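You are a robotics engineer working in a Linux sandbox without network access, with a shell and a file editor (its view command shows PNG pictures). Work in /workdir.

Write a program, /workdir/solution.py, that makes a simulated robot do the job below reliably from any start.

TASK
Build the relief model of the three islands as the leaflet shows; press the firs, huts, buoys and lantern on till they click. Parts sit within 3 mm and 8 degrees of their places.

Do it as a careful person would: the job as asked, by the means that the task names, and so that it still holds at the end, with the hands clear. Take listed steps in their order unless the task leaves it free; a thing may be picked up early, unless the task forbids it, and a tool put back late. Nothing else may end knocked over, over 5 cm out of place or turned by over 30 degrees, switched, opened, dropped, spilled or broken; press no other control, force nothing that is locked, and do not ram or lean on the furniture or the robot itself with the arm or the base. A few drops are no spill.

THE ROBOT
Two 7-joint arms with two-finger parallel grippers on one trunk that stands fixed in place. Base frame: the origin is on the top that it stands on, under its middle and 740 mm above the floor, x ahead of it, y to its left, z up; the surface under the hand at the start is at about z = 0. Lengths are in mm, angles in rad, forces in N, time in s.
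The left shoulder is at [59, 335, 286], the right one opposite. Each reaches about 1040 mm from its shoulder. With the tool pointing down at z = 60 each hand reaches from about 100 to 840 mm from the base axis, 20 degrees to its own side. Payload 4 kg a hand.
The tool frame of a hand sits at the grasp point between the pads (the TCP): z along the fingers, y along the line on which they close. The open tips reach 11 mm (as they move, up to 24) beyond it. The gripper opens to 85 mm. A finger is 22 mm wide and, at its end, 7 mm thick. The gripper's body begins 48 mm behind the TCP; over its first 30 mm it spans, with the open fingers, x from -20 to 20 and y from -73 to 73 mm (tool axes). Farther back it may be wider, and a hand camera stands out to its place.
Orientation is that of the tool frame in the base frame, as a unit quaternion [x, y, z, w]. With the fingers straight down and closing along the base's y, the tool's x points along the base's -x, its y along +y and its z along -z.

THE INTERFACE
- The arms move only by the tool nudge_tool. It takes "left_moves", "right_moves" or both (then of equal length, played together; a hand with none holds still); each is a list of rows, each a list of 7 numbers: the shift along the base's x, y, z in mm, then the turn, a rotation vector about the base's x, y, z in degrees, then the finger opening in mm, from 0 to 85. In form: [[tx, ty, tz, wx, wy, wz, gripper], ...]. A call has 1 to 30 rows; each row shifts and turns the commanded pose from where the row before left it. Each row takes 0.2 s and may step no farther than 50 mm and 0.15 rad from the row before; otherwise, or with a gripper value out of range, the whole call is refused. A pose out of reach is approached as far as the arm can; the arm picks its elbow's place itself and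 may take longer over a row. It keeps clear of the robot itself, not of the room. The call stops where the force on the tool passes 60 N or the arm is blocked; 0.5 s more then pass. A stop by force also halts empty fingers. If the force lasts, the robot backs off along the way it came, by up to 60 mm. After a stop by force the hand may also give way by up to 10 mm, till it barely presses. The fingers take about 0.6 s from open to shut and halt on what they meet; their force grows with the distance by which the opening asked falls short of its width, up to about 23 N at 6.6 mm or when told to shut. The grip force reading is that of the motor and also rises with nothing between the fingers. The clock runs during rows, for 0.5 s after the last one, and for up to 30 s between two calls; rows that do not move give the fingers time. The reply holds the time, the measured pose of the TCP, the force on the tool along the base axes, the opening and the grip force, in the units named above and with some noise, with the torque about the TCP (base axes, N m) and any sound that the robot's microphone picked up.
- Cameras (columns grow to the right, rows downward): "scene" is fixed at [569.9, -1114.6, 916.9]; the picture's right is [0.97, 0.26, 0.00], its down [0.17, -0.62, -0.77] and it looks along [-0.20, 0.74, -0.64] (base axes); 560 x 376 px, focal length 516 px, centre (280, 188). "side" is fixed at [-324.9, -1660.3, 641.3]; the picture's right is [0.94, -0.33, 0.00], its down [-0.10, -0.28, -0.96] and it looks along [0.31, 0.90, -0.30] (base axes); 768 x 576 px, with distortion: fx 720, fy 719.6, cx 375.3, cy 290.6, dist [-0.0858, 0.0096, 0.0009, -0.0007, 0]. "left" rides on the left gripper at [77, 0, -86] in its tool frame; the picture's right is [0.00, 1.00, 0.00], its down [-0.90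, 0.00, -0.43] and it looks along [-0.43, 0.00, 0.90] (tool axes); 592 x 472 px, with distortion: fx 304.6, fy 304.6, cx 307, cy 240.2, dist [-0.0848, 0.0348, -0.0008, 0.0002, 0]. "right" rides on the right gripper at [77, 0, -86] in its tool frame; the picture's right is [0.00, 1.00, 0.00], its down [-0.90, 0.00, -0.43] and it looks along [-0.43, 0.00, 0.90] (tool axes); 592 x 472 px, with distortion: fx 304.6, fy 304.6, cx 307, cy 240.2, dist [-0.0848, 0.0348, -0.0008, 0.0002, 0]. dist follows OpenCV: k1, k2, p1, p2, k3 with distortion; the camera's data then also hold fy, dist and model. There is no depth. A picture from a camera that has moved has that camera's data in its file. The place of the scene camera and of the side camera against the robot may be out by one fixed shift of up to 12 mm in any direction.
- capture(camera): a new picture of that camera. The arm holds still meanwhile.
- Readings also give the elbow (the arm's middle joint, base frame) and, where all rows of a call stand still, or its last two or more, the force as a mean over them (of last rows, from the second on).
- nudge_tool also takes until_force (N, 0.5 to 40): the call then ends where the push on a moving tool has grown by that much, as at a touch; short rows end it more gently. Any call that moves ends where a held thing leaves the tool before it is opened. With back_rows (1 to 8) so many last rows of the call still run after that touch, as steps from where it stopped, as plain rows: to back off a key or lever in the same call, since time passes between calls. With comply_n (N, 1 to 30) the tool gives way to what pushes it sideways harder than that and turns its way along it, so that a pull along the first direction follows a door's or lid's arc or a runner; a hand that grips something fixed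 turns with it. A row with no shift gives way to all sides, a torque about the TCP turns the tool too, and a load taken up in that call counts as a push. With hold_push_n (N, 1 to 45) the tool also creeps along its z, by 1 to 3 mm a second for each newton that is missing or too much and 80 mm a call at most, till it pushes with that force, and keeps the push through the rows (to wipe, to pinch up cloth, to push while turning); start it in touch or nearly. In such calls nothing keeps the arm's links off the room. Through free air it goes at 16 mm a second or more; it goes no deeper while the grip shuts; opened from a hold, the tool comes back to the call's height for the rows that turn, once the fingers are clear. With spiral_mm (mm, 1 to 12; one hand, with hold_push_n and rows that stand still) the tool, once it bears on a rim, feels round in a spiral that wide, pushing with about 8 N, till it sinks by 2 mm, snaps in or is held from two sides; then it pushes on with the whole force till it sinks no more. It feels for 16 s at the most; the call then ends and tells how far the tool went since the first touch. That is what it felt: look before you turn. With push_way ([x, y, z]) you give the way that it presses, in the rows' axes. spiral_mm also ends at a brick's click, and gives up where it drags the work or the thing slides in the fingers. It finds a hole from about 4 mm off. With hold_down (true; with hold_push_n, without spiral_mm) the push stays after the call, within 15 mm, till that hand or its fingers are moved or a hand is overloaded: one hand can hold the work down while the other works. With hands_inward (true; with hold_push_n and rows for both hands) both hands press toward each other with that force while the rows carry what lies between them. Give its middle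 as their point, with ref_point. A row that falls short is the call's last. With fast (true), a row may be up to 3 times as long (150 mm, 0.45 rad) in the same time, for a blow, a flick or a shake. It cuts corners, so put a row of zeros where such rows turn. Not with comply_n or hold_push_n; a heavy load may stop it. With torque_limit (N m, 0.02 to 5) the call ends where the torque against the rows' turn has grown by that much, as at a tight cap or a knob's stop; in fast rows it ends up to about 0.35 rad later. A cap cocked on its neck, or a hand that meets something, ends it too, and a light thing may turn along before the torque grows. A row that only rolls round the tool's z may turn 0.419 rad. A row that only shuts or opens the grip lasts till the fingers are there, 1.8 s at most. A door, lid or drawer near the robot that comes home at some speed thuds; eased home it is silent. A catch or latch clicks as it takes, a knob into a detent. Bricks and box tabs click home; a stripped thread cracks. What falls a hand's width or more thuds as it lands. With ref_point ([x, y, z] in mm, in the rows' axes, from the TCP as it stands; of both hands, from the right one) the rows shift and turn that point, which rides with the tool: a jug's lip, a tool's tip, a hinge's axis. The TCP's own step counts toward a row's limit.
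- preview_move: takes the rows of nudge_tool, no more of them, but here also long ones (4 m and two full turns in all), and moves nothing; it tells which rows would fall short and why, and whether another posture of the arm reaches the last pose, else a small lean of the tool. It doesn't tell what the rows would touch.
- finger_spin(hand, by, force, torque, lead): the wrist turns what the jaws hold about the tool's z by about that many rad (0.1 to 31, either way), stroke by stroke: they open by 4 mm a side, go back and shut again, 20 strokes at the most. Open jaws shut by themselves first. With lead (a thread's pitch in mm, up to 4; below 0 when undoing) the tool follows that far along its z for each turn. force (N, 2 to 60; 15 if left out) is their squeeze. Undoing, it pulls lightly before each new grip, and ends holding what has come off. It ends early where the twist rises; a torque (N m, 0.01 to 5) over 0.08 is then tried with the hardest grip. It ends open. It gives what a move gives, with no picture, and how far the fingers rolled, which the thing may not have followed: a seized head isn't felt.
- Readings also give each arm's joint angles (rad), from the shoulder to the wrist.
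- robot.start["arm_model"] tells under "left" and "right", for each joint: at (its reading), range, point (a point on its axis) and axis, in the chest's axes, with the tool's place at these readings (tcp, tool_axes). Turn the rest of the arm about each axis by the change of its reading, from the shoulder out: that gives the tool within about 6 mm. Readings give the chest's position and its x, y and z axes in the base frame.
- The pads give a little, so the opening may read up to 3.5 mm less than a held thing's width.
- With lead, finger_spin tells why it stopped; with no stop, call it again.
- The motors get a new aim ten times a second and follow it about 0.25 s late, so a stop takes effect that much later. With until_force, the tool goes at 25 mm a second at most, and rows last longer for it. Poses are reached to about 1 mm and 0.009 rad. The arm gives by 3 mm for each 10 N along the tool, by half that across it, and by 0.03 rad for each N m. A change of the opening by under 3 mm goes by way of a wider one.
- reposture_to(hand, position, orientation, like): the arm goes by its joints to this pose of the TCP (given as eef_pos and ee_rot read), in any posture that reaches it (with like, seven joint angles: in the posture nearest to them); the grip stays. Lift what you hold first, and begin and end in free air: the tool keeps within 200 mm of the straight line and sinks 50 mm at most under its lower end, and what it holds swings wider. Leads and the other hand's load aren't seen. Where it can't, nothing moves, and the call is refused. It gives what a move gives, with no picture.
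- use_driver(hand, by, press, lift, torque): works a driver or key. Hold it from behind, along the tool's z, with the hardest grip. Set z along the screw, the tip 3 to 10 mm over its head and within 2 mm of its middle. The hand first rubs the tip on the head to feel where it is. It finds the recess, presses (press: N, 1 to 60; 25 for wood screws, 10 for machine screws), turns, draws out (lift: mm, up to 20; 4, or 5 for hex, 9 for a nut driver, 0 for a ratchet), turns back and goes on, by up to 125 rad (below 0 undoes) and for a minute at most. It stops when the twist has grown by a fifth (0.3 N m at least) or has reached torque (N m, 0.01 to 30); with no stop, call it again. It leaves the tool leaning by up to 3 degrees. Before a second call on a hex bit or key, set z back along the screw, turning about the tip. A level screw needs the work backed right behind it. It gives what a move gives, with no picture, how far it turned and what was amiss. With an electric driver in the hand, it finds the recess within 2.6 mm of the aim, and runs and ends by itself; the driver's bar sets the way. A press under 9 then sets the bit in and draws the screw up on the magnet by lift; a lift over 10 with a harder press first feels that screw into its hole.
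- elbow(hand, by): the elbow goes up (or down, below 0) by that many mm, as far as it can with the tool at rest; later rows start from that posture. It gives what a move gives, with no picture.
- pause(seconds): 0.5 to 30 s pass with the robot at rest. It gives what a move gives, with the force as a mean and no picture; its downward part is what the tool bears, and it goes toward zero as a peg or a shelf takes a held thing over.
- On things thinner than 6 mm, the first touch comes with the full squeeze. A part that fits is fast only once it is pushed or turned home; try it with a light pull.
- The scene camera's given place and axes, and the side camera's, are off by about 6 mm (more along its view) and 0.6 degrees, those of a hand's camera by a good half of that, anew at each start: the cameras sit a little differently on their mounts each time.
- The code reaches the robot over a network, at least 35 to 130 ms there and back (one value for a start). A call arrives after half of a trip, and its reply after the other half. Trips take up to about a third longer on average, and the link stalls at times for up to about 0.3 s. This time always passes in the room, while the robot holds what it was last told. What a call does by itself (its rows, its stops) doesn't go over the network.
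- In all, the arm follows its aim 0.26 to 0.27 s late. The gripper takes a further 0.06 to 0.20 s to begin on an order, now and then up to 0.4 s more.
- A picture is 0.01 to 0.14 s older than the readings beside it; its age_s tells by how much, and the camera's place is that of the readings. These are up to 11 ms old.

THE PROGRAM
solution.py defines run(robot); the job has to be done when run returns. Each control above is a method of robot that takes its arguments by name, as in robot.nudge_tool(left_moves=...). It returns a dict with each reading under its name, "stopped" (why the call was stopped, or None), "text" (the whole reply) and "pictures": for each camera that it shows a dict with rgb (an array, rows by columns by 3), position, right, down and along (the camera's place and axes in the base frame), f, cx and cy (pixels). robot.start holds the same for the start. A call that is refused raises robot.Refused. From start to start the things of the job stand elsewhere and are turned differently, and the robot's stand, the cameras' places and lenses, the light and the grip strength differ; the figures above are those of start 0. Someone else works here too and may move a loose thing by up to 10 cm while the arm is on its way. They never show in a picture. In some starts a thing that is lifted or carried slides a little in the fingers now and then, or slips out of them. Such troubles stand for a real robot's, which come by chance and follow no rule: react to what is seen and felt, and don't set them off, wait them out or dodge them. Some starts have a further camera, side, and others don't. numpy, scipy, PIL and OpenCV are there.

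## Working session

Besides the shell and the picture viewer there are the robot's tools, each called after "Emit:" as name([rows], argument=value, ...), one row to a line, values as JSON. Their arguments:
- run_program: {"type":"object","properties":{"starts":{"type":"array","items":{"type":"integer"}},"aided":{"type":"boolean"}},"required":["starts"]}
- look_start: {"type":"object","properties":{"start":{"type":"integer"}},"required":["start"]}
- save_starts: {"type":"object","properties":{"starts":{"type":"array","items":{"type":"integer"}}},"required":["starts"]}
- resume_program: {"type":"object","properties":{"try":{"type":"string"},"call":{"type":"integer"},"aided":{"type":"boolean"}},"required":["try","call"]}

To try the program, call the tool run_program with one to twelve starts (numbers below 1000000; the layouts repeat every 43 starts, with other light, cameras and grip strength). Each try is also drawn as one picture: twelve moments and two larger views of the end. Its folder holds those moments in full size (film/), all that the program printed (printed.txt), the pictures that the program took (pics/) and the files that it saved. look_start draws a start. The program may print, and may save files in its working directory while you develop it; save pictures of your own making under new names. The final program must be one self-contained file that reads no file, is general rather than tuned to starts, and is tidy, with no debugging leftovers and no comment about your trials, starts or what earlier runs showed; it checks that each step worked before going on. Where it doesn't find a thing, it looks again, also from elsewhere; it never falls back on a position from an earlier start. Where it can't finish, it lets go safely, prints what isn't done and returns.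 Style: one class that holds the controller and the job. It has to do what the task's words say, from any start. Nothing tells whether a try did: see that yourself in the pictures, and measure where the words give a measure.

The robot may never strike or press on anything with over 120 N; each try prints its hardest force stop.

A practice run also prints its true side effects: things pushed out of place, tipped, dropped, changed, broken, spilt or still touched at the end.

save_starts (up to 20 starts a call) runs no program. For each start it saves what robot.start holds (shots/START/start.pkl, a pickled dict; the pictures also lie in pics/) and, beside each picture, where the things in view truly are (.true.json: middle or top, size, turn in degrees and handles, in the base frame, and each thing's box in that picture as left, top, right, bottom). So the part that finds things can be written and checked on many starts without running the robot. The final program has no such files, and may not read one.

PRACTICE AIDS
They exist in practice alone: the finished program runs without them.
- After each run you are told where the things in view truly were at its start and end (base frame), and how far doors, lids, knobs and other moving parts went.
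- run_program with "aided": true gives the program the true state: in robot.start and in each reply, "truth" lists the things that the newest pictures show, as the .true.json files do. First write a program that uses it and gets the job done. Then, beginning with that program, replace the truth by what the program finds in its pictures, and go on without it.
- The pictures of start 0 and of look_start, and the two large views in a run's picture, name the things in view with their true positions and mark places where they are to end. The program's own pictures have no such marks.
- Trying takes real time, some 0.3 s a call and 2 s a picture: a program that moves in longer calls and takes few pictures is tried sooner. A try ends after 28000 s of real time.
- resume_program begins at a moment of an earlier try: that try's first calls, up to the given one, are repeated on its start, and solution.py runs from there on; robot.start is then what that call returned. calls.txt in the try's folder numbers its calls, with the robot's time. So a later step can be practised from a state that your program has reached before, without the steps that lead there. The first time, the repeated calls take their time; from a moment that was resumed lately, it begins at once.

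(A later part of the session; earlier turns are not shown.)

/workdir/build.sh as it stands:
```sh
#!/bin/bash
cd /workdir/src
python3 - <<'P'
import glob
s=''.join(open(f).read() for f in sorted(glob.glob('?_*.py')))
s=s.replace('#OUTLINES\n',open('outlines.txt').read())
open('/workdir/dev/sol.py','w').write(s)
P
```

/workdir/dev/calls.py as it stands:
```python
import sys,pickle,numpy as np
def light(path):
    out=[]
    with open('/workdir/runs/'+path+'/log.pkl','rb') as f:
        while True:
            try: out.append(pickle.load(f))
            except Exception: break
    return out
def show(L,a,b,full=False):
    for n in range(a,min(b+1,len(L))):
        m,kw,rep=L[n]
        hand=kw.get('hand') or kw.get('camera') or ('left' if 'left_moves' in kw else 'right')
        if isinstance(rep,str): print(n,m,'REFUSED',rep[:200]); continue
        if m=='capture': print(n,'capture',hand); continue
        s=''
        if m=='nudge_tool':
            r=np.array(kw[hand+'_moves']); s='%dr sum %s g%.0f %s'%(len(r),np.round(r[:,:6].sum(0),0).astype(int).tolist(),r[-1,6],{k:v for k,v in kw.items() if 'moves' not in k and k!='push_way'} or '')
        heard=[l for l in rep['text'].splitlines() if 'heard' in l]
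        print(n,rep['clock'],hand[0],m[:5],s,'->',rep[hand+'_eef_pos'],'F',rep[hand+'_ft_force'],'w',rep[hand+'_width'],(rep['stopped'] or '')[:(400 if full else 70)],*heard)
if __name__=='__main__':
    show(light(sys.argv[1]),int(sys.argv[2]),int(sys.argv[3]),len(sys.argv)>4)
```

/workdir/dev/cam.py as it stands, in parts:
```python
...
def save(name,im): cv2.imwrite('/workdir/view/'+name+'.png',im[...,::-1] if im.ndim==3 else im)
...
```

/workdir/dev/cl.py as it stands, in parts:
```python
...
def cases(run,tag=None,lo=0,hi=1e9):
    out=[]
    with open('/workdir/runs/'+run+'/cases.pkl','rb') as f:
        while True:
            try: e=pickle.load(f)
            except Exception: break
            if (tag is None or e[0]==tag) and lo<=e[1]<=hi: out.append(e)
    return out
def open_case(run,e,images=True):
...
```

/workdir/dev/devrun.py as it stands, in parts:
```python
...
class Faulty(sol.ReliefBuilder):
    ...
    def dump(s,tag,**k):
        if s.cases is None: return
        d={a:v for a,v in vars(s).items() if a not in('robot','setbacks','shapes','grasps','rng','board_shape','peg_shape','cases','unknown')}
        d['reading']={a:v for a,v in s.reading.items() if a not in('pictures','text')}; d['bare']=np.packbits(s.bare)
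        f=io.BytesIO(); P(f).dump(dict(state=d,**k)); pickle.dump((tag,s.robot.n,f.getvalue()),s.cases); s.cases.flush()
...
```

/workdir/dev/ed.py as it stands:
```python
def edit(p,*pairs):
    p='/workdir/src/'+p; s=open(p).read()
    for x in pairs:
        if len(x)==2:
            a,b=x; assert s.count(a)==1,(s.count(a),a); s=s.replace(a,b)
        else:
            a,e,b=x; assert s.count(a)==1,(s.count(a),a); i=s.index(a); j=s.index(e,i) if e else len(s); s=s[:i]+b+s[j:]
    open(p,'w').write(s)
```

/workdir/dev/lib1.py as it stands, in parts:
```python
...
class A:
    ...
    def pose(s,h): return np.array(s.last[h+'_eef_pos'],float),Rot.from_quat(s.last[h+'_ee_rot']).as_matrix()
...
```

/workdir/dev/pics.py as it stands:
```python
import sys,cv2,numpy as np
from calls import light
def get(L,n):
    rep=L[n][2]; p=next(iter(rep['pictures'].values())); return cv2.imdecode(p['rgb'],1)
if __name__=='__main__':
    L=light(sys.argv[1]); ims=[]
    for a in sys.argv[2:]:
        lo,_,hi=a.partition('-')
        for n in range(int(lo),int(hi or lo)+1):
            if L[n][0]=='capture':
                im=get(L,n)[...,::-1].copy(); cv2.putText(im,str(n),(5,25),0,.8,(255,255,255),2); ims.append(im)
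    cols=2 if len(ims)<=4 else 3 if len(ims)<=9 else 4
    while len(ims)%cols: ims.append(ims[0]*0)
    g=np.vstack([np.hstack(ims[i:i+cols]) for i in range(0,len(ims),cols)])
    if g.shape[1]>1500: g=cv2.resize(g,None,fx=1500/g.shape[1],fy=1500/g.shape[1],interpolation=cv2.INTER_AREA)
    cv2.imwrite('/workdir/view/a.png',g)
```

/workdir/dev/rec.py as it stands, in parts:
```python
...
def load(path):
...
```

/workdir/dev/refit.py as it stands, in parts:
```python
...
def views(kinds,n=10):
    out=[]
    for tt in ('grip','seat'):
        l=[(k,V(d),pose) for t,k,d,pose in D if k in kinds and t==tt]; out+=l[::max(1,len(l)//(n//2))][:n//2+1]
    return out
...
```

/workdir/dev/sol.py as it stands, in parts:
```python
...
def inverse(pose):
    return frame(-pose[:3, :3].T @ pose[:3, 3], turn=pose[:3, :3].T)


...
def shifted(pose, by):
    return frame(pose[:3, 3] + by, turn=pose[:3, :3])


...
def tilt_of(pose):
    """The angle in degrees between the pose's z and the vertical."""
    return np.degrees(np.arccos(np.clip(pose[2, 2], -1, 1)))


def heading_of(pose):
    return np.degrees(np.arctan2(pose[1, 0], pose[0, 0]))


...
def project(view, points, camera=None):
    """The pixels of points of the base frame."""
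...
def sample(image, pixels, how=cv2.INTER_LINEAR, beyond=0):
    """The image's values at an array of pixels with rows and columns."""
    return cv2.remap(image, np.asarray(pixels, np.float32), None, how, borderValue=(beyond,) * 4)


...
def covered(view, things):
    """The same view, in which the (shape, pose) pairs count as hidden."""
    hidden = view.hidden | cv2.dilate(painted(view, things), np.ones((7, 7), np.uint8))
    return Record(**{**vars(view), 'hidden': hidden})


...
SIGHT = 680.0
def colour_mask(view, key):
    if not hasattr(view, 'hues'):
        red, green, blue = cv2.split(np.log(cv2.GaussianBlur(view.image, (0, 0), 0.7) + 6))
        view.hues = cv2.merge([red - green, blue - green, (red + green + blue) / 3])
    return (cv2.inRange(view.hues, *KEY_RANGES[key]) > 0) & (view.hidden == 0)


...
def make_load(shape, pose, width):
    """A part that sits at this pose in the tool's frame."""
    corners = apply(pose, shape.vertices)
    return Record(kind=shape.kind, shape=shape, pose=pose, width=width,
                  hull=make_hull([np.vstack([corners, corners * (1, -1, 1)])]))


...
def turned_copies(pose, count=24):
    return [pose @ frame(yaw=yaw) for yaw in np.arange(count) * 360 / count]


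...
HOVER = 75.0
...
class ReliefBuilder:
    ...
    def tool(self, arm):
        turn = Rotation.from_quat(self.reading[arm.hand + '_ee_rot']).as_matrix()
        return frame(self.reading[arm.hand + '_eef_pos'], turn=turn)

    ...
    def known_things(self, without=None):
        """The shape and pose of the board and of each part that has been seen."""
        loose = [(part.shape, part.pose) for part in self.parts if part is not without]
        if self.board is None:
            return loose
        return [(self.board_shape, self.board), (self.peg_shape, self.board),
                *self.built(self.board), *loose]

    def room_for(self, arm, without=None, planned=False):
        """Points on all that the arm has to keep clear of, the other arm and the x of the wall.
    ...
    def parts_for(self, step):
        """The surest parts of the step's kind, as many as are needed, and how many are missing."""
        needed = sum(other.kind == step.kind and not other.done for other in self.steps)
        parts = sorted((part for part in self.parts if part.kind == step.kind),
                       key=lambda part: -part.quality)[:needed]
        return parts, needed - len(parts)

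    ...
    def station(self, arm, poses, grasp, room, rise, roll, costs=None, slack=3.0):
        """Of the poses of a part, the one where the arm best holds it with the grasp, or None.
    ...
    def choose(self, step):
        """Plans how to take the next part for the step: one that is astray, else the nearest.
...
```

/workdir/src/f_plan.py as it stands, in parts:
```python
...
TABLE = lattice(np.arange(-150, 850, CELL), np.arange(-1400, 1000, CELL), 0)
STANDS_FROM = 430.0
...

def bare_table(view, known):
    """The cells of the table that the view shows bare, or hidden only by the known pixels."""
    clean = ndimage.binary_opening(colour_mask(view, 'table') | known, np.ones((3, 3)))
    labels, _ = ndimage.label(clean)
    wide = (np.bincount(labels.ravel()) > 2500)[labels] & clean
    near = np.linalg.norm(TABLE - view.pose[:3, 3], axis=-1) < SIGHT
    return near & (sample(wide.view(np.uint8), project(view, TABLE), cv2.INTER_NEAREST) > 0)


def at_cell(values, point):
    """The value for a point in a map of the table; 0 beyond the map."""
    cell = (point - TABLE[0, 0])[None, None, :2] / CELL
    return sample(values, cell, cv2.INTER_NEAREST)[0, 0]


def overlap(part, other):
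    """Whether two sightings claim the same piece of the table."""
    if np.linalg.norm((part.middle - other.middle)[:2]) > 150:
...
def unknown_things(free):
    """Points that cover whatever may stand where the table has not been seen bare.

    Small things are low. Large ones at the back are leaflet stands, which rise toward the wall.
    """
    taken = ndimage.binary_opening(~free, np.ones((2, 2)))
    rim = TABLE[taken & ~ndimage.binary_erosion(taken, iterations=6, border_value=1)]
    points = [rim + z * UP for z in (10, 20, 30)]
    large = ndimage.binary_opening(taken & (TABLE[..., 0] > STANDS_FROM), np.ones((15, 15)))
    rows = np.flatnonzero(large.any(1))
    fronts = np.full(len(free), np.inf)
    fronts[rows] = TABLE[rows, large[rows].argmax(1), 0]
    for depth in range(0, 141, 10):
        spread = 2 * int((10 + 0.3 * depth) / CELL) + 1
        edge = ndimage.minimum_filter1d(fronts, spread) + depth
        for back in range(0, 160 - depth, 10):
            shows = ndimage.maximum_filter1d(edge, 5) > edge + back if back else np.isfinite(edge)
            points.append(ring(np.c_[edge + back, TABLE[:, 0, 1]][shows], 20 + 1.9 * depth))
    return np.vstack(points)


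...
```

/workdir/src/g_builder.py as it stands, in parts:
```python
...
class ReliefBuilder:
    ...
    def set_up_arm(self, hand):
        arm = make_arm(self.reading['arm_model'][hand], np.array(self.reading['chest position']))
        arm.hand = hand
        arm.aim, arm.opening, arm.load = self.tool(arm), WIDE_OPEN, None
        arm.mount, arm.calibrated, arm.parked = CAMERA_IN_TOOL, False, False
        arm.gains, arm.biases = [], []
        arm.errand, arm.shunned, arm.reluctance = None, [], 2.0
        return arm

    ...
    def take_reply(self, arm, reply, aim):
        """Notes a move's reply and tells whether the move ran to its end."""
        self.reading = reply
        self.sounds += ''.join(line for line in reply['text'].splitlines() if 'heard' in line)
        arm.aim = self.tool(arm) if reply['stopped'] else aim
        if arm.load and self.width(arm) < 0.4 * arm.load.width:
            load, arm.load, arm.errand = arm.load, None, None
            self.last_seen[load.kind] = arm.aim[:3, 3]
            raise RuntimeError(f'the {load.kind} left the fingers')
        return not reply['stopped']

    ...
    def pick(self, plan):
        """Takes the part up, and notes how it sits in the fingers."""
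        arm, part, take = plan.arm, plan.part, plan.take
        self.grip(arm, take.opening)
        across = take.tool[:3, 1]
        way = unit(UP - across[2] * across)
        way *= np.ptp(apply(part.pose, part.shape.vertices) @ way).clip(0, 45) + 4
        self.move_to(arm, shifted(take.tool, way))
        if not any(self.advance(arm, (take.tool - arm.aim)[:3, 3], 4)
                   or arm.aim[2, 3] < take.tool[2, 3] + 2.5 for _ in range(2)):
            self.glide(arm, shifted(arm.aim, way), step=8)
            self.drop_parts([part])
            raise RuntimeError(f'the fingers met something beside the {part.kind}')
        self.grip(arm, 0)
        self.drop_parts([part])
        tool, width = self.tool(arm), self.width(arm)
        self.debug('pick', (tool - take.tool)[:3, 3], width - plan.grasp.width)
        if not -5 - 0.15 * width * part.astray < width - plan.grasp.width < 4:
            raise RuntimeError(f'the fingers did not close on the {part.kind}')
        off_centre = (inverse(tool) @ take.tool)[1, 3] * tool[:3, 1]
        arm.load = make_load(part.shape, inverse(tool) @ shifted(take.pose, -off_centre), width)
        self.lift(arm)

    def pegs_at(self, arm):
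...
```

```bash
cd /workdir/runs; cat ../src/d_find.py
```

```text
# ---------------------------------------------------------------- finding things

# The least and greatest log(red / green), log(blue / green) and log brightness of key colours.
KEY_RANGES = {
    'table': ((0.19, -0.58, 4.0), (0.33, -0.32, 6.0)),
    'sea': ((-0.8, -0.08, 4.0), (-0.18, 0.3, 6.0)),
    'sand': ((-0.08, -0.52, 4.8), (0.19, -0.25, 6.0)),
    'meadow': ((-0.14, -1.25, 4.2), (0.07, -0.68, 5.3)),
    'forest': ((-0.55, -0.95, 3.9), (-0.15, -0.48, 4.9)),
    'hilltop': ((0.335, -0.62, 4.1), (0.48, -0.34, 4.95)),
    'rock': ((0.04, -0.29, 4.35), (0.21, -0.07, 5.2)),
    'fir': ((-0.55, -0.9, 3.0), (0.03, -0.38, 4.5)),
    'red': ((0.68, -0.8, 3.3), (1.5, -0.15, 5.0)),
    'yellow': ((0.14, -1.8, 3.8), (0.39, -0.92, 5.2)),
    'thatch': ((0.24, -1.05, 4.2), (0.41, -0.62, 5.1)),
    'slate': ((0.02, -0.3, 3.4), (0.23, 0.0, 4.6)),
    'orange': ((0.47, -1.6, 3.7), (0.82, -0.58, 5.1)),
    'purple': ((0.22, 0.05, 3.5), (0.62, 0.65, 5.1)),
}
BROKEN_KEYS = ('red', 'orange', 'purple')
SIGHT = 680.0


def colour_mask(view, key):
    if not hasattr(view, 'hues'):
        red, green, blue = cv2.split(np.log(cv2.GaussianBlur(view.image, (0, 0), 0.7) + 6))
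        view.hues = cv2.merge([red - green, blue - green, (red + green + blue) / 3])
    return (cv2.inRange(view.hues, *KEY_RANGES[key]) > 0) & (view.hidden == 0)


def patches(mask, least, gap=1):
    """The pixels of each patch that is least pixels thick; those within the gap count as one."""
    mask = cv2.morphologyEx(mask.view(np.uint8), cv2.MORPH_OPEN, np.ones(least))
    labels = ndimage.label(cv2.dilate(mask, np.ones((gap, gap))))[0] * mask
    for number, box in enumerate(ndimage.find_objects(labels), 1):
        rows, columns = np.nonzero(labels[box] == number)
        if len(rows) >= 10:
            yield np.c_[columns + box[1].start, rows + box[0].start]


def blobs(view, key):
    """The patches of a key colour; where bands or a cabin cut it, the groups of patches."""
    if key in BROKEN_KEYS:
        return patches(colour_mask(view, key), (2, 1), int(4500 / view.pose[2, 3]) | 1)
    return patches(colour_mask(view, key), (3, 3))


def long_axis(points):
    """The heading in degrees along which the points spread most."""
    _, vectors = np.linalg.eigh(np.cov(points[:, :2].T))
    return np.degrees(np.arctan2(vectors[1, 1], vectors[0, 1]))


def pose_on_blob(view, shape, blob, yaw):
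    """The upright pose, turned by yaw, whose key colour covers the blob; None if sizes differ."""
    seen = cast(view, blob.mean(0), shape.middle[2])
    pose = frame(seen, yaw) @ frame(-shape.middle)
    for _ in range(3):
        drawn = (painted(view, [(shape, pose)]) == INK[shape.key] + 1) & (view.hidden == 0)
        if not 0.4 < drawn.sum() / len(blob) < 6.7:
            return None
        error = seen - cast(view, cv2.findNonZero(drawn.view(np.uint8)).mean(0)[0], shape.middle[2])
        if not np.isfinite(error).all():
            return None
        pose = shifted(pose, error)
        if np.linalg.norm(error) < 3:
            break
    return pose


def fit_resting(view, shape, pose):
    """Fits a part whose height and tilt are known."""
    reach = np.clip(1700 / distance(pose, view.pose), 4, 12)
    spread = (6, 6, 0.01, 0.01, 0.01, 0.01 if shape.turned and pose[2, 2] > 0.99 else 12)
    match = fit([view], shape, pose, spread, (reach, 0.6 * reach, 2.5, 2))
    if 0.2 < match.score < 0.7 and distance(match.pose, pose) > 2:
        match = fit([view], shape, match.pose, spread, (reach, 0.6 * reach, 2.5, 2))
    return match


def match_blob(view, shape, blob):
    """The matches of the shape, upright on the table, to a blob of its key colour."""
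    points = cast(view, blob[::1 + len(blob) // 200], shape.middle[2])
    if np.isfinite(points).all() and 0.12 < np.ptp(points, axis=0).max() / shape.size < 1.6:
        for turn in [0] if shape.turned else [0, 180]:
            pose = pose_on_blob(view, shape, blob, long_axis(points) + turn)
            if pose is not None:
                yield fit_resting(view, shape, pose)


def table_around(view, match):
    """The share of a match's surroundings that looks like the table."""
    inside = (match.edges.drawn > 0).view(np.uint8)
    around = cv2.dilate(inside, np.ones((15, 15))) > cv2.dilate(inside, np.ones((5, 5)))
    around &= view.hidden == 0
    return colour_mask(view, 'table')[around].mean() if around.any() else 0.0


def in_sight(view, shape, pose):
    pixels = project(view, apply(pose, shape.skin))
    return distance(pose, view.pose) < SIGHT and is_hidden(view.hidden, pixels).mean() < 0.45


def is_gone(view, shape, pose):
    """Whether the view shows nothing of the part's colour where it was."""
    if distance(pose, view.pose) > 0.7 * SIGHT or not in_sight(view, shape, pose):
        return False
    drawn = (painted(view, [(shape, pose)]) > 0) & (view.hidden == 0)
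    return colour_mask(view, shape.key)[drawn].mean() < 0.03


def find_board(view, board):
    """The pose at which the board's blue best covers the blue in the view, and how well."""
    cell = 6.0
    grid = lattice(np.arange(-100, 760, cell), np.arange(-1250, 850, cell), BOARD_TOP)
    pixels = project(view, grid)
    seen = sample(view.hidden, pixels, cv2.INTER_NEAREST, 1) == 0
    blue = seen * (sample(colour_mask(view, 'sea').astype(np.float32), pixels) * 2 - 1)
    above = Record(pose=frame((0, 0, 1e5), turn=DOWNWARD @ spin((0, 0, np.pi))), lens=np.zeros(5),
                   focal=np.full(2, 1e5 / cell), centre=np.full(2, 32.0))
    best = (-1.0, None)
    for yaw in range(0, 360, 5):
        drawn = paint(above, board, frame(yaw=yaw), np.zeros((65, 65), np.uint8))[::-1]
        water = (drawn == INK['sea'] + 1).astype(np.float32)
        land = np.where(drawn, drawn == INK['beach'] + 1, cv2.dilate(drawn, np.ones((7, 7))) > 0)
        pattern = (water / water.sum() - land / land.sum()).astype(np.float32) / 2
        _, score, _, (x, y) = cv2.minMaxLoc(cv2.matchTemplate(blue, pattern, cv2.TM_CCORR))
        if score > best[0]:
            best = (score, frame(grid[y + 32, x + 32] * (1, 1, 0), yaw))
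    return best


def detect(view, shapes, explained):
    """All matches of the shapes, upright on the table, to patches that are not yet explained."""
    table = cv2.blur(colour_mask(view, 'table').astype(np.float32), (25, 25))
    for key in sorted({shape.key for shape in shapes}):
        for blob in blobs(view, key):
            spot = cast(view, blob.mean(0), LAYER_HEIGHT)
            pixels = blob[:, 1], blob[:, 0]
            if (np.linalg.norm(spot - view.pose[:3, 3]) < SIGHT and table[pixels].max() > 0.25
                    and (explained[pixels] > 0).mean() < 0.7):
                for shape in shapes:
                    if shape.key == key:
                        yield from match_blob(view, shape, blob)


def expected_in(view, things):
    """How well the colour of each pixel is accounted for by the table and the things on it."""
    canvas, expected = painted(view, things), np.zeros(view.hidden.shape, np.float32)
    canvas[canvas == 0] = INK['table'] + 1
    for ink in np.unique(canvas) - 1:
        near = cv2.dilate((canvas == ink + 1).view(np.uint8), np.ones((5, 5))) > 0
        expected[near] = np.maximum(expected[near], likeness(view.image[near], ink))
    return expected


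def strays(view, shape, things):
    """The places where the view shows the shape's colours although none of the things has them.

    Each comes with the area that shows, as a share of what the whole part would cover.
    """
    own = np.max([likeness(view.image, ink) for ink in set(shape.dots.inks)], axis=0)
    amiss = ((own > 0.5) | colour_mask(view, shape.key)) & (expected_in(view, things) < 0.5)
    for blob in patches(amiss & (view.hidden == 0), (3, 3), 7):
        spot = cast(view, blob.mean(0), BOARD_TOP)
        reach = np.linalg.norm(spot - view.pose[:3, 3])
        share = 5 * len(blob) * (reach / view.focal[0] / shape.size) ** 2
        if reach < SIGHT and 0.06 < share < 5:
            yield spot, share


def guess_poses(views, shape, things, spot, support, count=10):
    """Poses near the spot, turned any way, in which the shape covers colours that are amiss.

    Its lowest point lies between the table and the height support. Many random poses are rated,
    and the best of them are improved by ever smaller random steps.
    """
    def rate(turns, places):
        matrices = turns.as_matrix().astype(np.float32).transpose(0, 2, 1)
        points = (dots.points - shape.middle).astype(np.float32) @ matrices
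        resting = -points[..., 2].min(1)
        places[:, 2] = np.clip(places[:, 2], resting, resting + support)
        points += places[:, None]
        total = 0
        for view, maps in zip(views, evidence):
            pixels = project(view, points)
            toward = unit(view.pose[:3, 3] - places)
            area = np.maximum(turns.inv().apply(toward) @ dots.normals.T, 0)
            for ink, image in maps.items():
                own = dots.inks == ink
                total = total + (sample(image, pixels[:, own]) * area[:, own]).sum(1)
        return total

    dots, evidence = shape.dots, []
    for view in views:
        expected = np.maximum(expected_in(view, things), 0.3)
        evidence.append({ink: ((likeness(view.image, ink) - expected) * (view.hidden == 0))
                         .astype(np.float32) for ink in set(dots.inks)})
    random = np.random.default_rng(0)
    turns = Rotation.from_quat(random.normal(size=(8000, 4)))
    places = spot + random.normal(size=(8000, 3)) * (10 + shape.size / 8)
    places[:, 2] = random.uniform(0, 75, 8000)
    kept = np.argsort(-rate(turns, places))[:80]
    for stride in np.geomspace(0.5, 0.04, 16):
        parents = np.repeat(kept, 12)
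        steps = stride * random.normal(size=(len(parents), 6))
        steps[::12] = 0
        turns = Rotation.from_rotvec(steps[:, 3:]) * turns[parents]
        places = places[parents] + steps[:, :3] * shape.size / 4
        scores = rate(turns, places)
        kept = np.arange(0, len(parents), 12) + scores.reshape(-1, 12).argmax(1)
    poses = []
    for number in kept[np.argsort(-scores[kept])]:
        pose = frame(places[number], turn=turns[number].as_matrix()) @ frame(-shape.middle)
        axes = [2] if shape.turned else [0, 2]
        if all(distance(pose, other) > 10 or np.abs(pose - other)[:3, axes].max() > 0.25
               for other in poses):
            poses.append(pose)
    return poses[:count]


def locate(views, shape, things, spot):
    """The best match of a part that lies near the spot in any way, on the table or the things."""
    def rested(pose, reaches):
        match = fit(views, shape, pose, (5, 5, 5, 15, 15, 15), reaches)
        foot = apply(match.pose, shape.vertices)[:, 2].min()
        match.score -= 0.02 * np.clip(max(foot - support, -foot) - 2, 0, 8)
        return match

    points = np.vstack([apply(pose, thing.skin) for thing, pose in things])
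    near = np.linalg.norm((points - spot)[:, :2], axis=1) < shape.size / 2 + 15
    support = points[near, 2].max(initial=0)
    poses = guess_poses(views, shape, things, spot, support)
    poses += [pose @ frame(shape.middle, turn=spin(np.pi * axis)) @ frame(-shape.middle)
              for pose in poses[:2] for axis in np.eye(3)]
    matches = sorted((rested(pose, (8, 5, 3, 2)) for pose in poses), key=lambda match: -match.score)
    return best_of(rested(match.pose, (5, 3, 2, 2)) for match in matches[:4])
```

```bash
cd /workdir/dev; python3 - <<'E'
from ed import edit
edit('f_plan.py',
('def bare_table(view, known):','def at_cell','''def bare_table(view, known):
    """The cells of the table that the view shows bare.

    Those that only the known pixels hide count too, where they are seen steeply from above.
    """
    def shows(mask):
        return sample(mask.view(np.uint8), project(view, TABLE), cv2.INTER_NEAREST) > 0

    clean = ndimage.binary_opening(colour_mask(view, 'table') | known, np.ones((3, 3)))
    labels, _ = ndimage.label(clean)
    wide = (np.bincount(labels.ravel()) > 2500)[labels] & clean
    reach = np.linalg.norm(TABLE - view.pose[:3, 3], axis=-1)
    steepness = np.where(shows(known), 1.45, 2.6)
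    return shows(wide) & (reach < np.minimum(steepness * view.pose[2, 3], SIGHT))


'''))
E
../build.sh; cat > w5.py <<'E'
from cl import *
import glob,os
out={}
for run in sorted(os.path.basename(p) for p in glob.glob('/workdir/runs/0[12][90]_start*') if os.path.exists(p+'/cases.pkl') and p.split('/')[-1][:3] in('019','020')):
    bare=np.zeros(TABLE.shape[:2],bool); first=None
    c0=cases(run,'choose')[0][1]
    for e in cases(run,'stock',0,145 if run=='020_start23' else 450):
        if e[1]>c0 and first is None: first=bare.copy()
        b,d=open_case(run,e); v=d.views[0]
        bare|=bare_table(v,covered(v,b.known_things()).hidden>v.hidden)
    out[run]=(first,bare,b.bare,b.board)
pickle.dump(out,open('bares.pkl','wb'))
E
time python3 w5.py
cat > w6.py <<'E'
from cl import *
out=pickle.load(open('bares.pkl','rb')); ims=[]
for run,(first,bare,old,board) in out.items():
    im=np.zeros(bare.shape+(3,),np.uint8); im[old]=(255,0,0); im[bare]=(150,200,150); im[first]=(255,255,255)
    c=int((board[1,3]+1400)/5); im=np.pad(im,((150,150),(0,0),(0,0)))[c+150-130:c+150+130][::-1]
    im=cv2.resize(im,None,fx=1.4,fy=1.4,interpolation=cv2.INTER_NEAREST); cv2.putText(im,run[9:],(200,20),0,.7,(255,255,0),2); ims.append(im)
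save('a',np.vstack([np.hstack(ims[i:i+5]) for i in range(0,20,5)]))
E
python3 w6.py
```

```text
real	0m49.193s
user	0m46.483s
sys	0m2.797s
```

View /workdir/view/a.png

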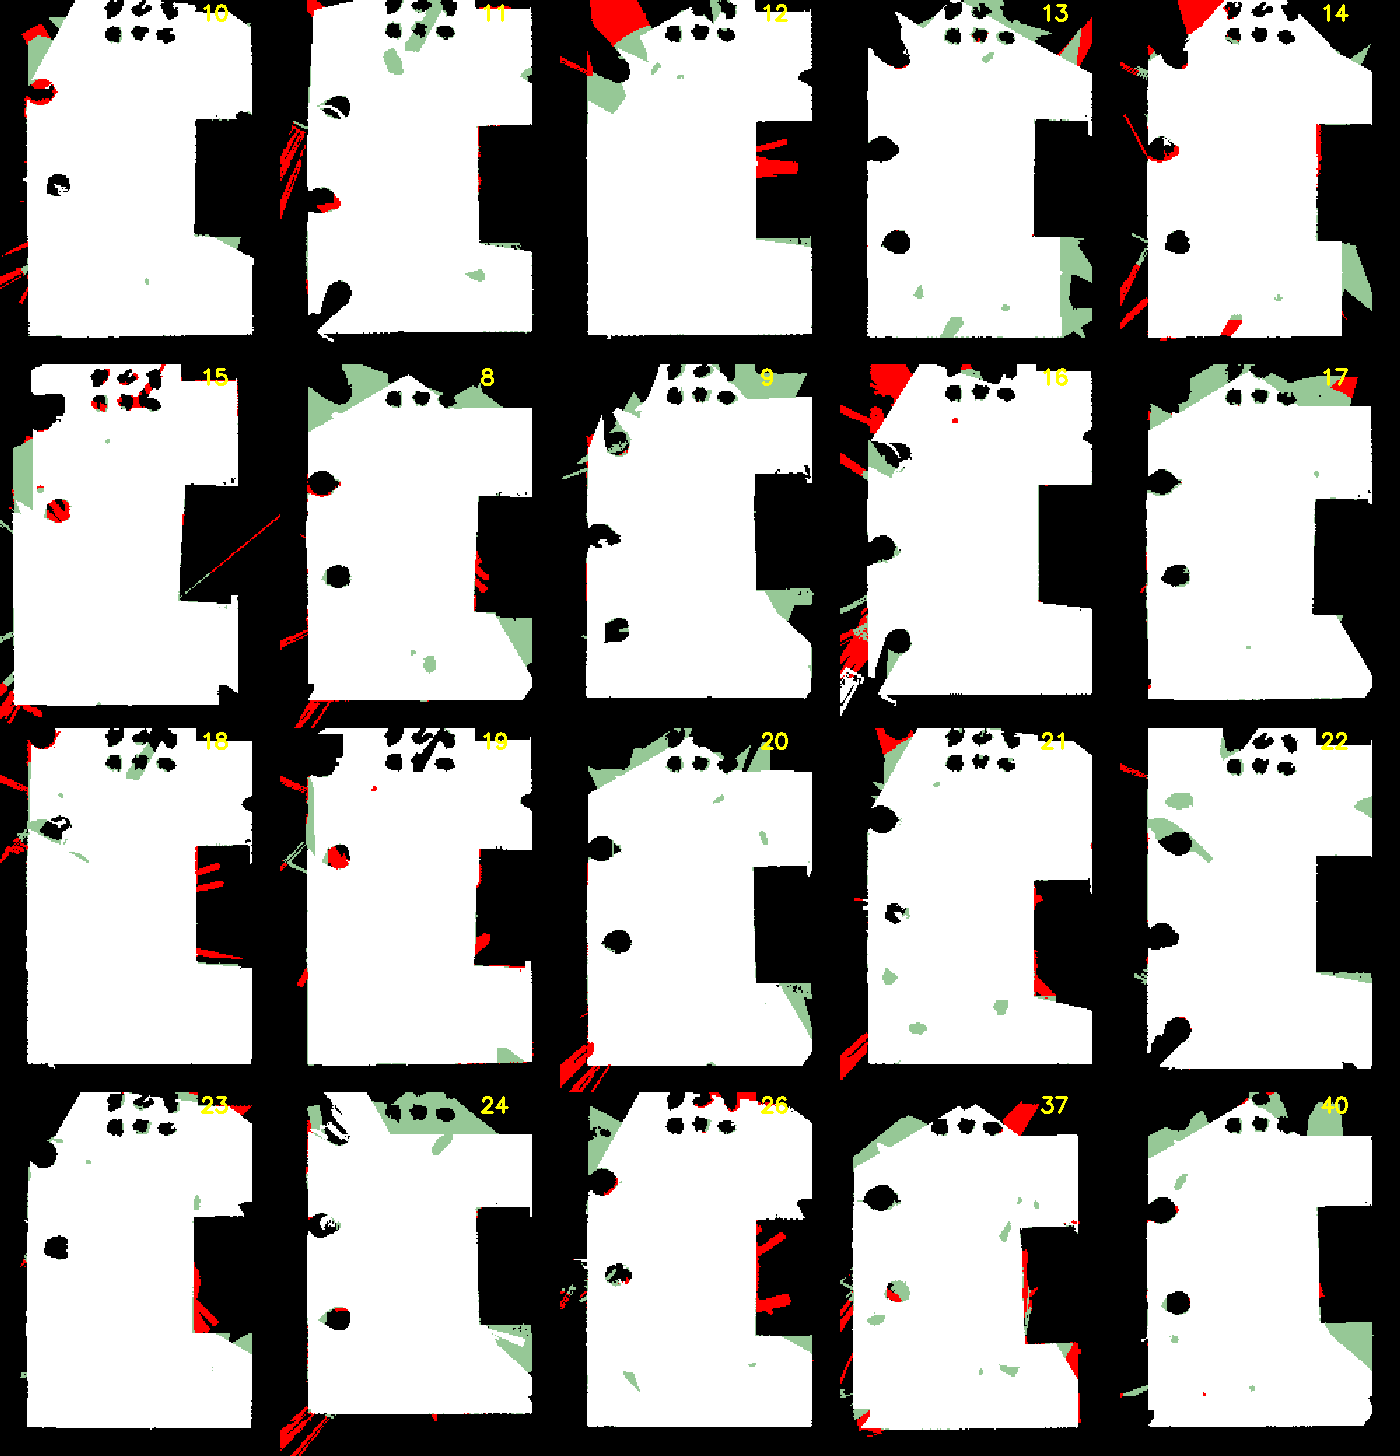

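```bash
cd /workdir/dev; python3 - <<'E'
from ed import edit
edit('f_plan.py',
("    large = ndimage.binary_opening(taken & (TABLE[..., 0] > STANDS_FROM), np.ones((15, 15)))\n",
"    large = ~ndimage.binary_opening(free, np.ones((4, 4))) & (TABLE[..., 0] > STANDS_FROM)\n    large = ndimage.binary_opening(large, np.ones((15, 15)))\n"))
edit('g_builder.py',
("            load, arm.load, arm.errand = arm.load, None, None\n","            load, arm.load, arm.errand = arm.load, None, arm.source\n"),
("        arm.errand, arm.shunned, arm.reluctance = None, [], 2.0\n","        arm.errand, arm.source, arm.shunned, arm.reluctance = None, None, [], 2.0\n"),
("        arm.load = make_load(part.shape, inverse(tool) @ shifted(take.pose, -off_centre), width)\n","        arm.load = make_load(part.shape, inverse(tool) @ shifted(take.pose, -off_centre), width)\n        arm.source = take.tool\n"))
E
../build.sh; grep -E "STEP|Setb|plan|put down" ../runs/020_start19/trace.txt | cut -c1-150 | grep -v "round meadow" | tail -75; python3 -c "
from cl import *
b,d=open_case('020_start19',cases('020_start19','choose')[0]); print(b.board[:3,3],heading_of(b.board))
for p in b.parts: print(p.kind,p.middle.round())"
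```

```text
    STEP long sand 59.80 23
    plan right True 1.40 [17.   1.4 22.3] 0.00 0.00 [ 138.4 -845.1    5.5] 0.95
    STEP oval sand 97.80 40
    plan right True 1.61 [-0.7  0.8 22.8] 0.00 0.00 [ 471.4 -370.1    5.5] 0.95
    STEP round sand 137.00 57
Setback: the left camera could not be calibrated. 137.0 57
    plan right False 6.33 [ 3.9 -0.4 24.6] 22.00 22.00 [  65.4 -156.3    5.5] 0.95
    put down 0.25 [  75.7 -153.6    0. ] 0.00 21.97
Setback: the left camera could not be calibrated. 197.8 70
    plan right False 4.56 [-7.   0.1 24.1] 15.00 15.00 [  75.4 -155.3    5.5] 0.95
    put down 2.64 [ 5.716e+02 -9.500e+01  3.000e-01] 0.00 15.08
    plan right True 6.20 [30.3  1.3 24.9] 15.00 15.00 [569.1 -94.9   5.5] 0.95
    STEP long meadow 313.50 105
    plan right True 2.42 [17.8  1.3 23.9] 0.00 0.00 [ 466.3 -570.1    5.5] 0.95
    STEP oval meadow 358.10 130
    plan right True 1.85 [ 0.1  0.6 24.7] 0.00 0.00 [ 476.9 -893.1    5.5] 0.95
    plan right True 6.78 [24.8  1.5 26.5] 22.00 22.00 [ 227.5 -984.7    5.5] 0.95
    plan right True 6.27 [24.8  1.5 26.5] 22.00 22.00 [  222.5 -1006.6     5.5] 0.95
    plan right True 6.26 [24.8  1.5 26.5] 22.00 22.00 [  223.2 -1012.6     5.5] 0.95
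    plan right True 8.38 [19.5 -0.7 26.3] 30.00 30.00 [  220.9 -1031.      5.5] 0.95
    plan right True 6.87 [24.8  1.5 26.5] 22.00 22.00 [ 183.3 -948.4    5.5] 0.95
    plan right True 6.12 [24.8  1.5 26.5] 22.00 22.00 [ 182.8 -960.7    5.5] 0.95
    plan right True 6.12 [24.8  1.5 26.5] 22.00 22.00 [ 183.5 -974.5    5.5] 0.95
    plan right True 6.12 [24.8  1.5 26.5] 22.00 22.00 [ 184.  -982.4    5.5] 0.95
    plan right True 6.12 [24.8  1.5 26.5] 22.00 22.00 [  185.8 -1000.5     5.5] 0.95
    plan right True 6.80 [24.8  1.5 26.5] 22.00 22.00 [  186.9 -1005.3     5.5] 0.95
    plan right True 10.60 [19.5 -0.7 26.3] 30.00 30.00 [  190.3 -1020.1     5.5] 0.95
    plan right False 12.10 [ 5.4 -0.7 21.6] 15.00 10.56 [ 176.6 -528.1   54.7] 1.00
    put down 2.17 [ 330.  -691.9    6.5] 10.00 0.67
    plan right True 5.84 [24.8  1.5 26.5] 22.00 22.00 [ 332.3 -694.2    5.5] 0.95
    plan right True 5.84 [24.8  1.5 26.5] 22.00 22.00 [ 343.7 -689.9    5.5] 0.95
    STEP round rock 880.30 360
    STEP long forest 880.30 360
    plan right True 1.04 [ 0.8  0.6 24.8] 0.00 0.00 [ 321.5 -260.2    5.5] 0.95
    STEP long hilltop 924.80 382
    plan right True 4.44 [-4.9  0.7 28.1] 22.00 22.00 [ 190.  -277.4    5.5] 0.95
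    STEP tower 966.40 402
    STEP lantern 966.40 402
    STEP fir 966.40 402
    plan right True 2.18 [ 0.   0.  26.3] 0.00 0.00 [ 206.  -696.6   18.8] 0.95
    STEP fir 1001.70 420
    plan right True 4.44 [-5.3  0.  28.7] 22.00 22.00 [ 214.4 -347.6   18.8] 0.95
    STEP fir 1045.30 439
    plan right True 1.45 [ 0.   0.  26.3] 0.00 0.00 [ 376.1 -814.5   18.8] 0.95
    STEP hut 1080.30 456
    plan right True 0.32 [ 0.  0. 26.] 0.00 0.00 [ 485.8 -688.7   13.4] 0.95
    STEP hut 1113.70 473
    plan right True 0.42 [ 0.  0. 26.] 0.00 0.00 [ 456.1 -240.3   13.4] 0.95
    STEP yellow buoy 1145.60 490
Setback: the hand did not get over the yellow buoy. 1272.0 499
Setback: the hand did not get over the yellow buoy. 1405.6 507
Setback: the hand did not get over the yellow buoy. 1538.7 515
Setback: the left camera could not be calibrated. 1538.7 515
Setback: the hand did not get over the yellow buoy. 1722.0 528
Setback: the hand did not get over the yellow buoy. 1854.4 536
Setback: the hand did not get over the yellow buoy. 2011.3 544
Setback: the left camera could not be calibrated. 2011.3 544
Setback: the hand did not get over the yellow buoy. 2144.8 552
Setback: the hand did not get over the yellow buoy. 2289.8 565
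Setback: the left camera could not be calibrated. 2289.8 565
Setback: the hand did not get over the yellow buoy. 2446.7 573
Setback: the hand did not get over the yellow buoy. 2579.8 581
Setback: the hand did not get over the yellow buoy. 2704.5 589
    STEP red buoy 2704.50 589
    plan right True 3.50 [-1.9  0.  27.6] 7.00 7.00 [ 292.  -869.1   12.3] 0.95
    STEP purple boat 2740.80 606
    plan right True 3.74 [ 3.4  0.  26.4] 0.00 0.00 [ 458.1 -125.5   10. ] 0.95
    STEP orange boat 2788.60 625
    plan right False 1.37 [ 3.4 -1.8 25.9] 15.00 15.00 [ 629.3 -233.6   10. ] 0.95
    put down 0.23 [ 626.6 -215.     0. ] 0.00 15.05
    plan right True 5.99 [-2.   0.  28.8] 22.00 22.00 [ 630.3 -215.4   10. ] 0.95
[ 257.71 -512.5     0.  ] -163.8846454891267
fir [ 212. -347.   19.]
long forest [ 318. -258.    5.]
oval sand [ 470. -366.    5.]
fir [ 209. -697.   19.]
long meadow [ 468. -567.    5.]
red buoy [ 293. -867.   12.]
round meadow [ 231. -984.    5.]
oval meadow [ 478. -892.    5.]
long sand [ 139. -849.    5.]
hut [ 483. -687.   13.]
fir [ 376. -816.   19.]
round rock [ 468. -755.    5.]
purple boat [ 457. -125.   10.]
hut [ 457. -241.   13.]
orange boat [ 630. -231.   10.]
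yellow buoy [ 354. -167.   12.]
long hilltop [ 192. -277.    5.]
round sand [  65. -157.    5.]
lantern [180. -91.  11.]
tower [ 117. -746.   22.]
```

```bash
cd /workdir/dev; sed -n '/STEP yellow buoy/,/STEP red/p' ../runs/020_start19/trace.txt | head -12 | cut -c1-150; python3 calls.py 020_start19 490 507 | cut -c1-150; cat > w7.py <<'E'
from cl import *
import cProfile,pstats
run='020_start19'
e=cases(run,'choose',490)[0]
b,d=open_case(run,e); step=b.steps[d.step]
pr=cProfile.Profile(); pr.enable(); t=time.time()
plan=b.choose(step); pr.disable()
print(time.time()-t,plan.arm.hand,plan.direct,plan.cost,plan.take.cost,plan.put.cost,plan.grasp.pose[:3,3],plan.take.tool[:3,3],tilt_of(plan.take.tool),plan.put.tool[:3,3])
pstats.Stats(pr).sort_stats('cumtime').print_stats(16)
E
timeout 550 python3 w7.py | cut -c1-150
```

```text
    STEP yellow buoy 1145.60 490
    confirm 0.94 1.00 [ 0.4  0.6 -0. ] 0.78
    confirm 0.94 1.00 [ 0.  0. -0.] 0.95
    confirm 0.95 1.00 [-0.  -0.1  0. ] 0.95
    confirm 0.93 1.00 [-0.2  0.3  0. ] 0.95
Setback: the hand did not get over the yellow buoy. 1272.0 499
    confirm 0.94 1.00 [ 0.2  0.2 -0. ] 0.95
    confirm 0.89 1.00 [ 0.4  0.2 -0. ] 0.95
    confirm 0.94 1.00 [-0.3 -0.1 -0. ] 0.95
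    confirm 0.90 1.00 [ 0.   0.2 -0. ] 0.95
Setback: the hand did not get over the yellow buoy. 1405.6 507
    confirm 0.93 1.00 [-0.  -0.9  0. ] 0.95
490 capture right
491 1176.8 r nudge 2r sum [0, 0, 0, 0, 0, 0] g32  -> [328.8, -444.0, 135.1] F [0.1, 0.4, 0.7] w 32.2 
492 1178.8 r repos  -> [358.6, -175.6, 101.5] F [0.3, -0.4, -0.6] w 32.2 
493 capture right
494 1210.0 r repos  -> [360.1, -174.6, 101.6] F [1.6, 1.0, -0.3] w 32.2 
495 capture right
496 1241.0 r repos  -> [359.2, -175.0, 101.5] F [0.3, -0.9, 0.8] w 32.2 
497 capture right
498 1272.0 r repos  -> [358.9, -176.2, 101.5] F [-0.6, -0.2, 0.2] w 32.2 
499 capture right
500 1311.9 r repos  -> [359.1, -175.2, 101.4] F [0.3, 0.2, -1.3] w 32.2 
501 capture right
502 1343.2 r repos  -> [360.7, -173.3, 101.1] F [0.1, 0.0, 0.1] w 32.2 
503 capture right
504 1374.3 r repos  -> [360.2, -174.7, 100.9] F [-0.7, -0.9, 0.1] w 32.2 
505 capture right
506 1405.6 r repos  -> [361.2, -173.3, 101.3] F [-0.4, 0.2, 0.1] w 32.2 
507 capture right
89.04256582260132 right False 3.4767748185104916 2.6402603727397183 0.43651247916140495 [ 8.29 -5.59 26.59] [ 358.8  -176.04   26.59] 179.999897842852
         11766743 function calls (11717075 primitive calls) in 89.043 seconds

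   Ordered by: cumulative time
   List reduced from 311 to 16 due to restriction <16>

   ncalls  tottime  percall  cumtime  percall filename:lineno(function)
        1    0.000    0.000   89.043   89.043 /workdir/dev/sol.py:1848(choose)
        1    0.007    0.007   83.805   83.805 /workdir/dev/sol.py:1837(plan_relay)
      394    0.272    0.001   75.817    0.192 /workdir/dev/sol.py:1728(station)
        3    0.012    0.004   75.209   25.070 /workdir/dev/sol.py:1816(plan)
    15704   19.673    0.001   67.512    0.004 /workdir/dev/sol.py:1392(hand_gap)
   784034   40.589    0.000   40.589    0.000 {method 'reduce' of 'numpy.ufunc' objects}
   162730    0.212    0.000   37.837    0.000 {method 'max' of 'numpy.ndarray' objects}
      398    0.068    0.000   11.820    0.030 /workdir/dev/sol.py:1716(reachable)
    54400    3.174    0.000   11.107    0.000 /workdir/dev/sol.py:902(gap_to)
      388    1.063    0.003   10.501    0.027 /workdir/dev/sol.py:956(solve_joints)
        1    0.545    0.545    8.736    8.736 /workdir/dev/sol.py:1116(loose_grasps)
    46292    0.062    0.000    8.706    0.000 /workdir/dev/sol.py:1402(<genexpr>)
    10092    3.995    0.000    5.776    0.001 /workdir/dev/sol.py:928(forward)
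        1    0.023    0.023    5.090    5.090 /workdir/dev/sol.py:1774(free_places)
148058/98430    0.200    0.000    3.850    0.000 {built-in method builtins.min}
```

```bash
cd /workdir/dev; cat > w8.py <<'E'
from cl import *
run='020_start19'
e=cases(run,'choose',493)[0]
b,d=open_case(run,e); step=b.steps[d.step]
for p in b.parts: print(p.kind,p.middle.round(),p.quality,p.astray)
part=b.parts_for(step)[0][0]; arm=b.arms[0]; room=b.room_for(arm,part,True); print(len(room.points),len(b.unknown))
P=room.points; n=np.linalg.norm((P-part.middle)[:,:2],axis=1)<45; print(P[n].round()[:20])
print(b.station(arm,turned_copies(part.pose),b.grasps[step.kind][0],room,HOVER,0))
E
python3 w8.py; python3 pics.py 020_start19 493
```

```text
lantern [179. -90.  11.] 0.823640353857025 False
purple boat [ 458. -127.   10.] 0.8000197341599858 False
red buoy [ 289. -867.   12.] 0.8400117218548766 False
round rock [ 466. -753.    5.] 0.7835798656412988 False
yellow buoy [ 347. -158.   12.] 0.7116020547431793 False
tower [ 113. -748.   22.] 0.883263669960737 False
orange boat [ 630. -231.   10.] 0.7177151804246722 False
yellow buoy [ 354. -167.   12.] 0.95 False
42386 29639
[[ 341. -162.    0.]
 [ 342. -164.    0.]
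 [ 344. -165.    0.]
 [ 347. -166.    0.]
 [ 349. -165.    0.]
 [ 352. -164.    0.]
 [ 354. -163.    0.]
 [ 355. -160.    0.]
 [ 355. -158.    0.]
 [ 355. -155.    0.]
 [ 354. -153.    0.]
 [ 352. -151.    0.]
 [ 350. -150.    0.]
 [ 348. -150.    0.]
 [ 345. -150.    0.]
 [ 343. -151.    0.]
 [ 341. -153.    0.]
 [ 340. -155.    0.]
 [ 339. -157.    0.]
 [ 339. -160.    0.]]
None
```

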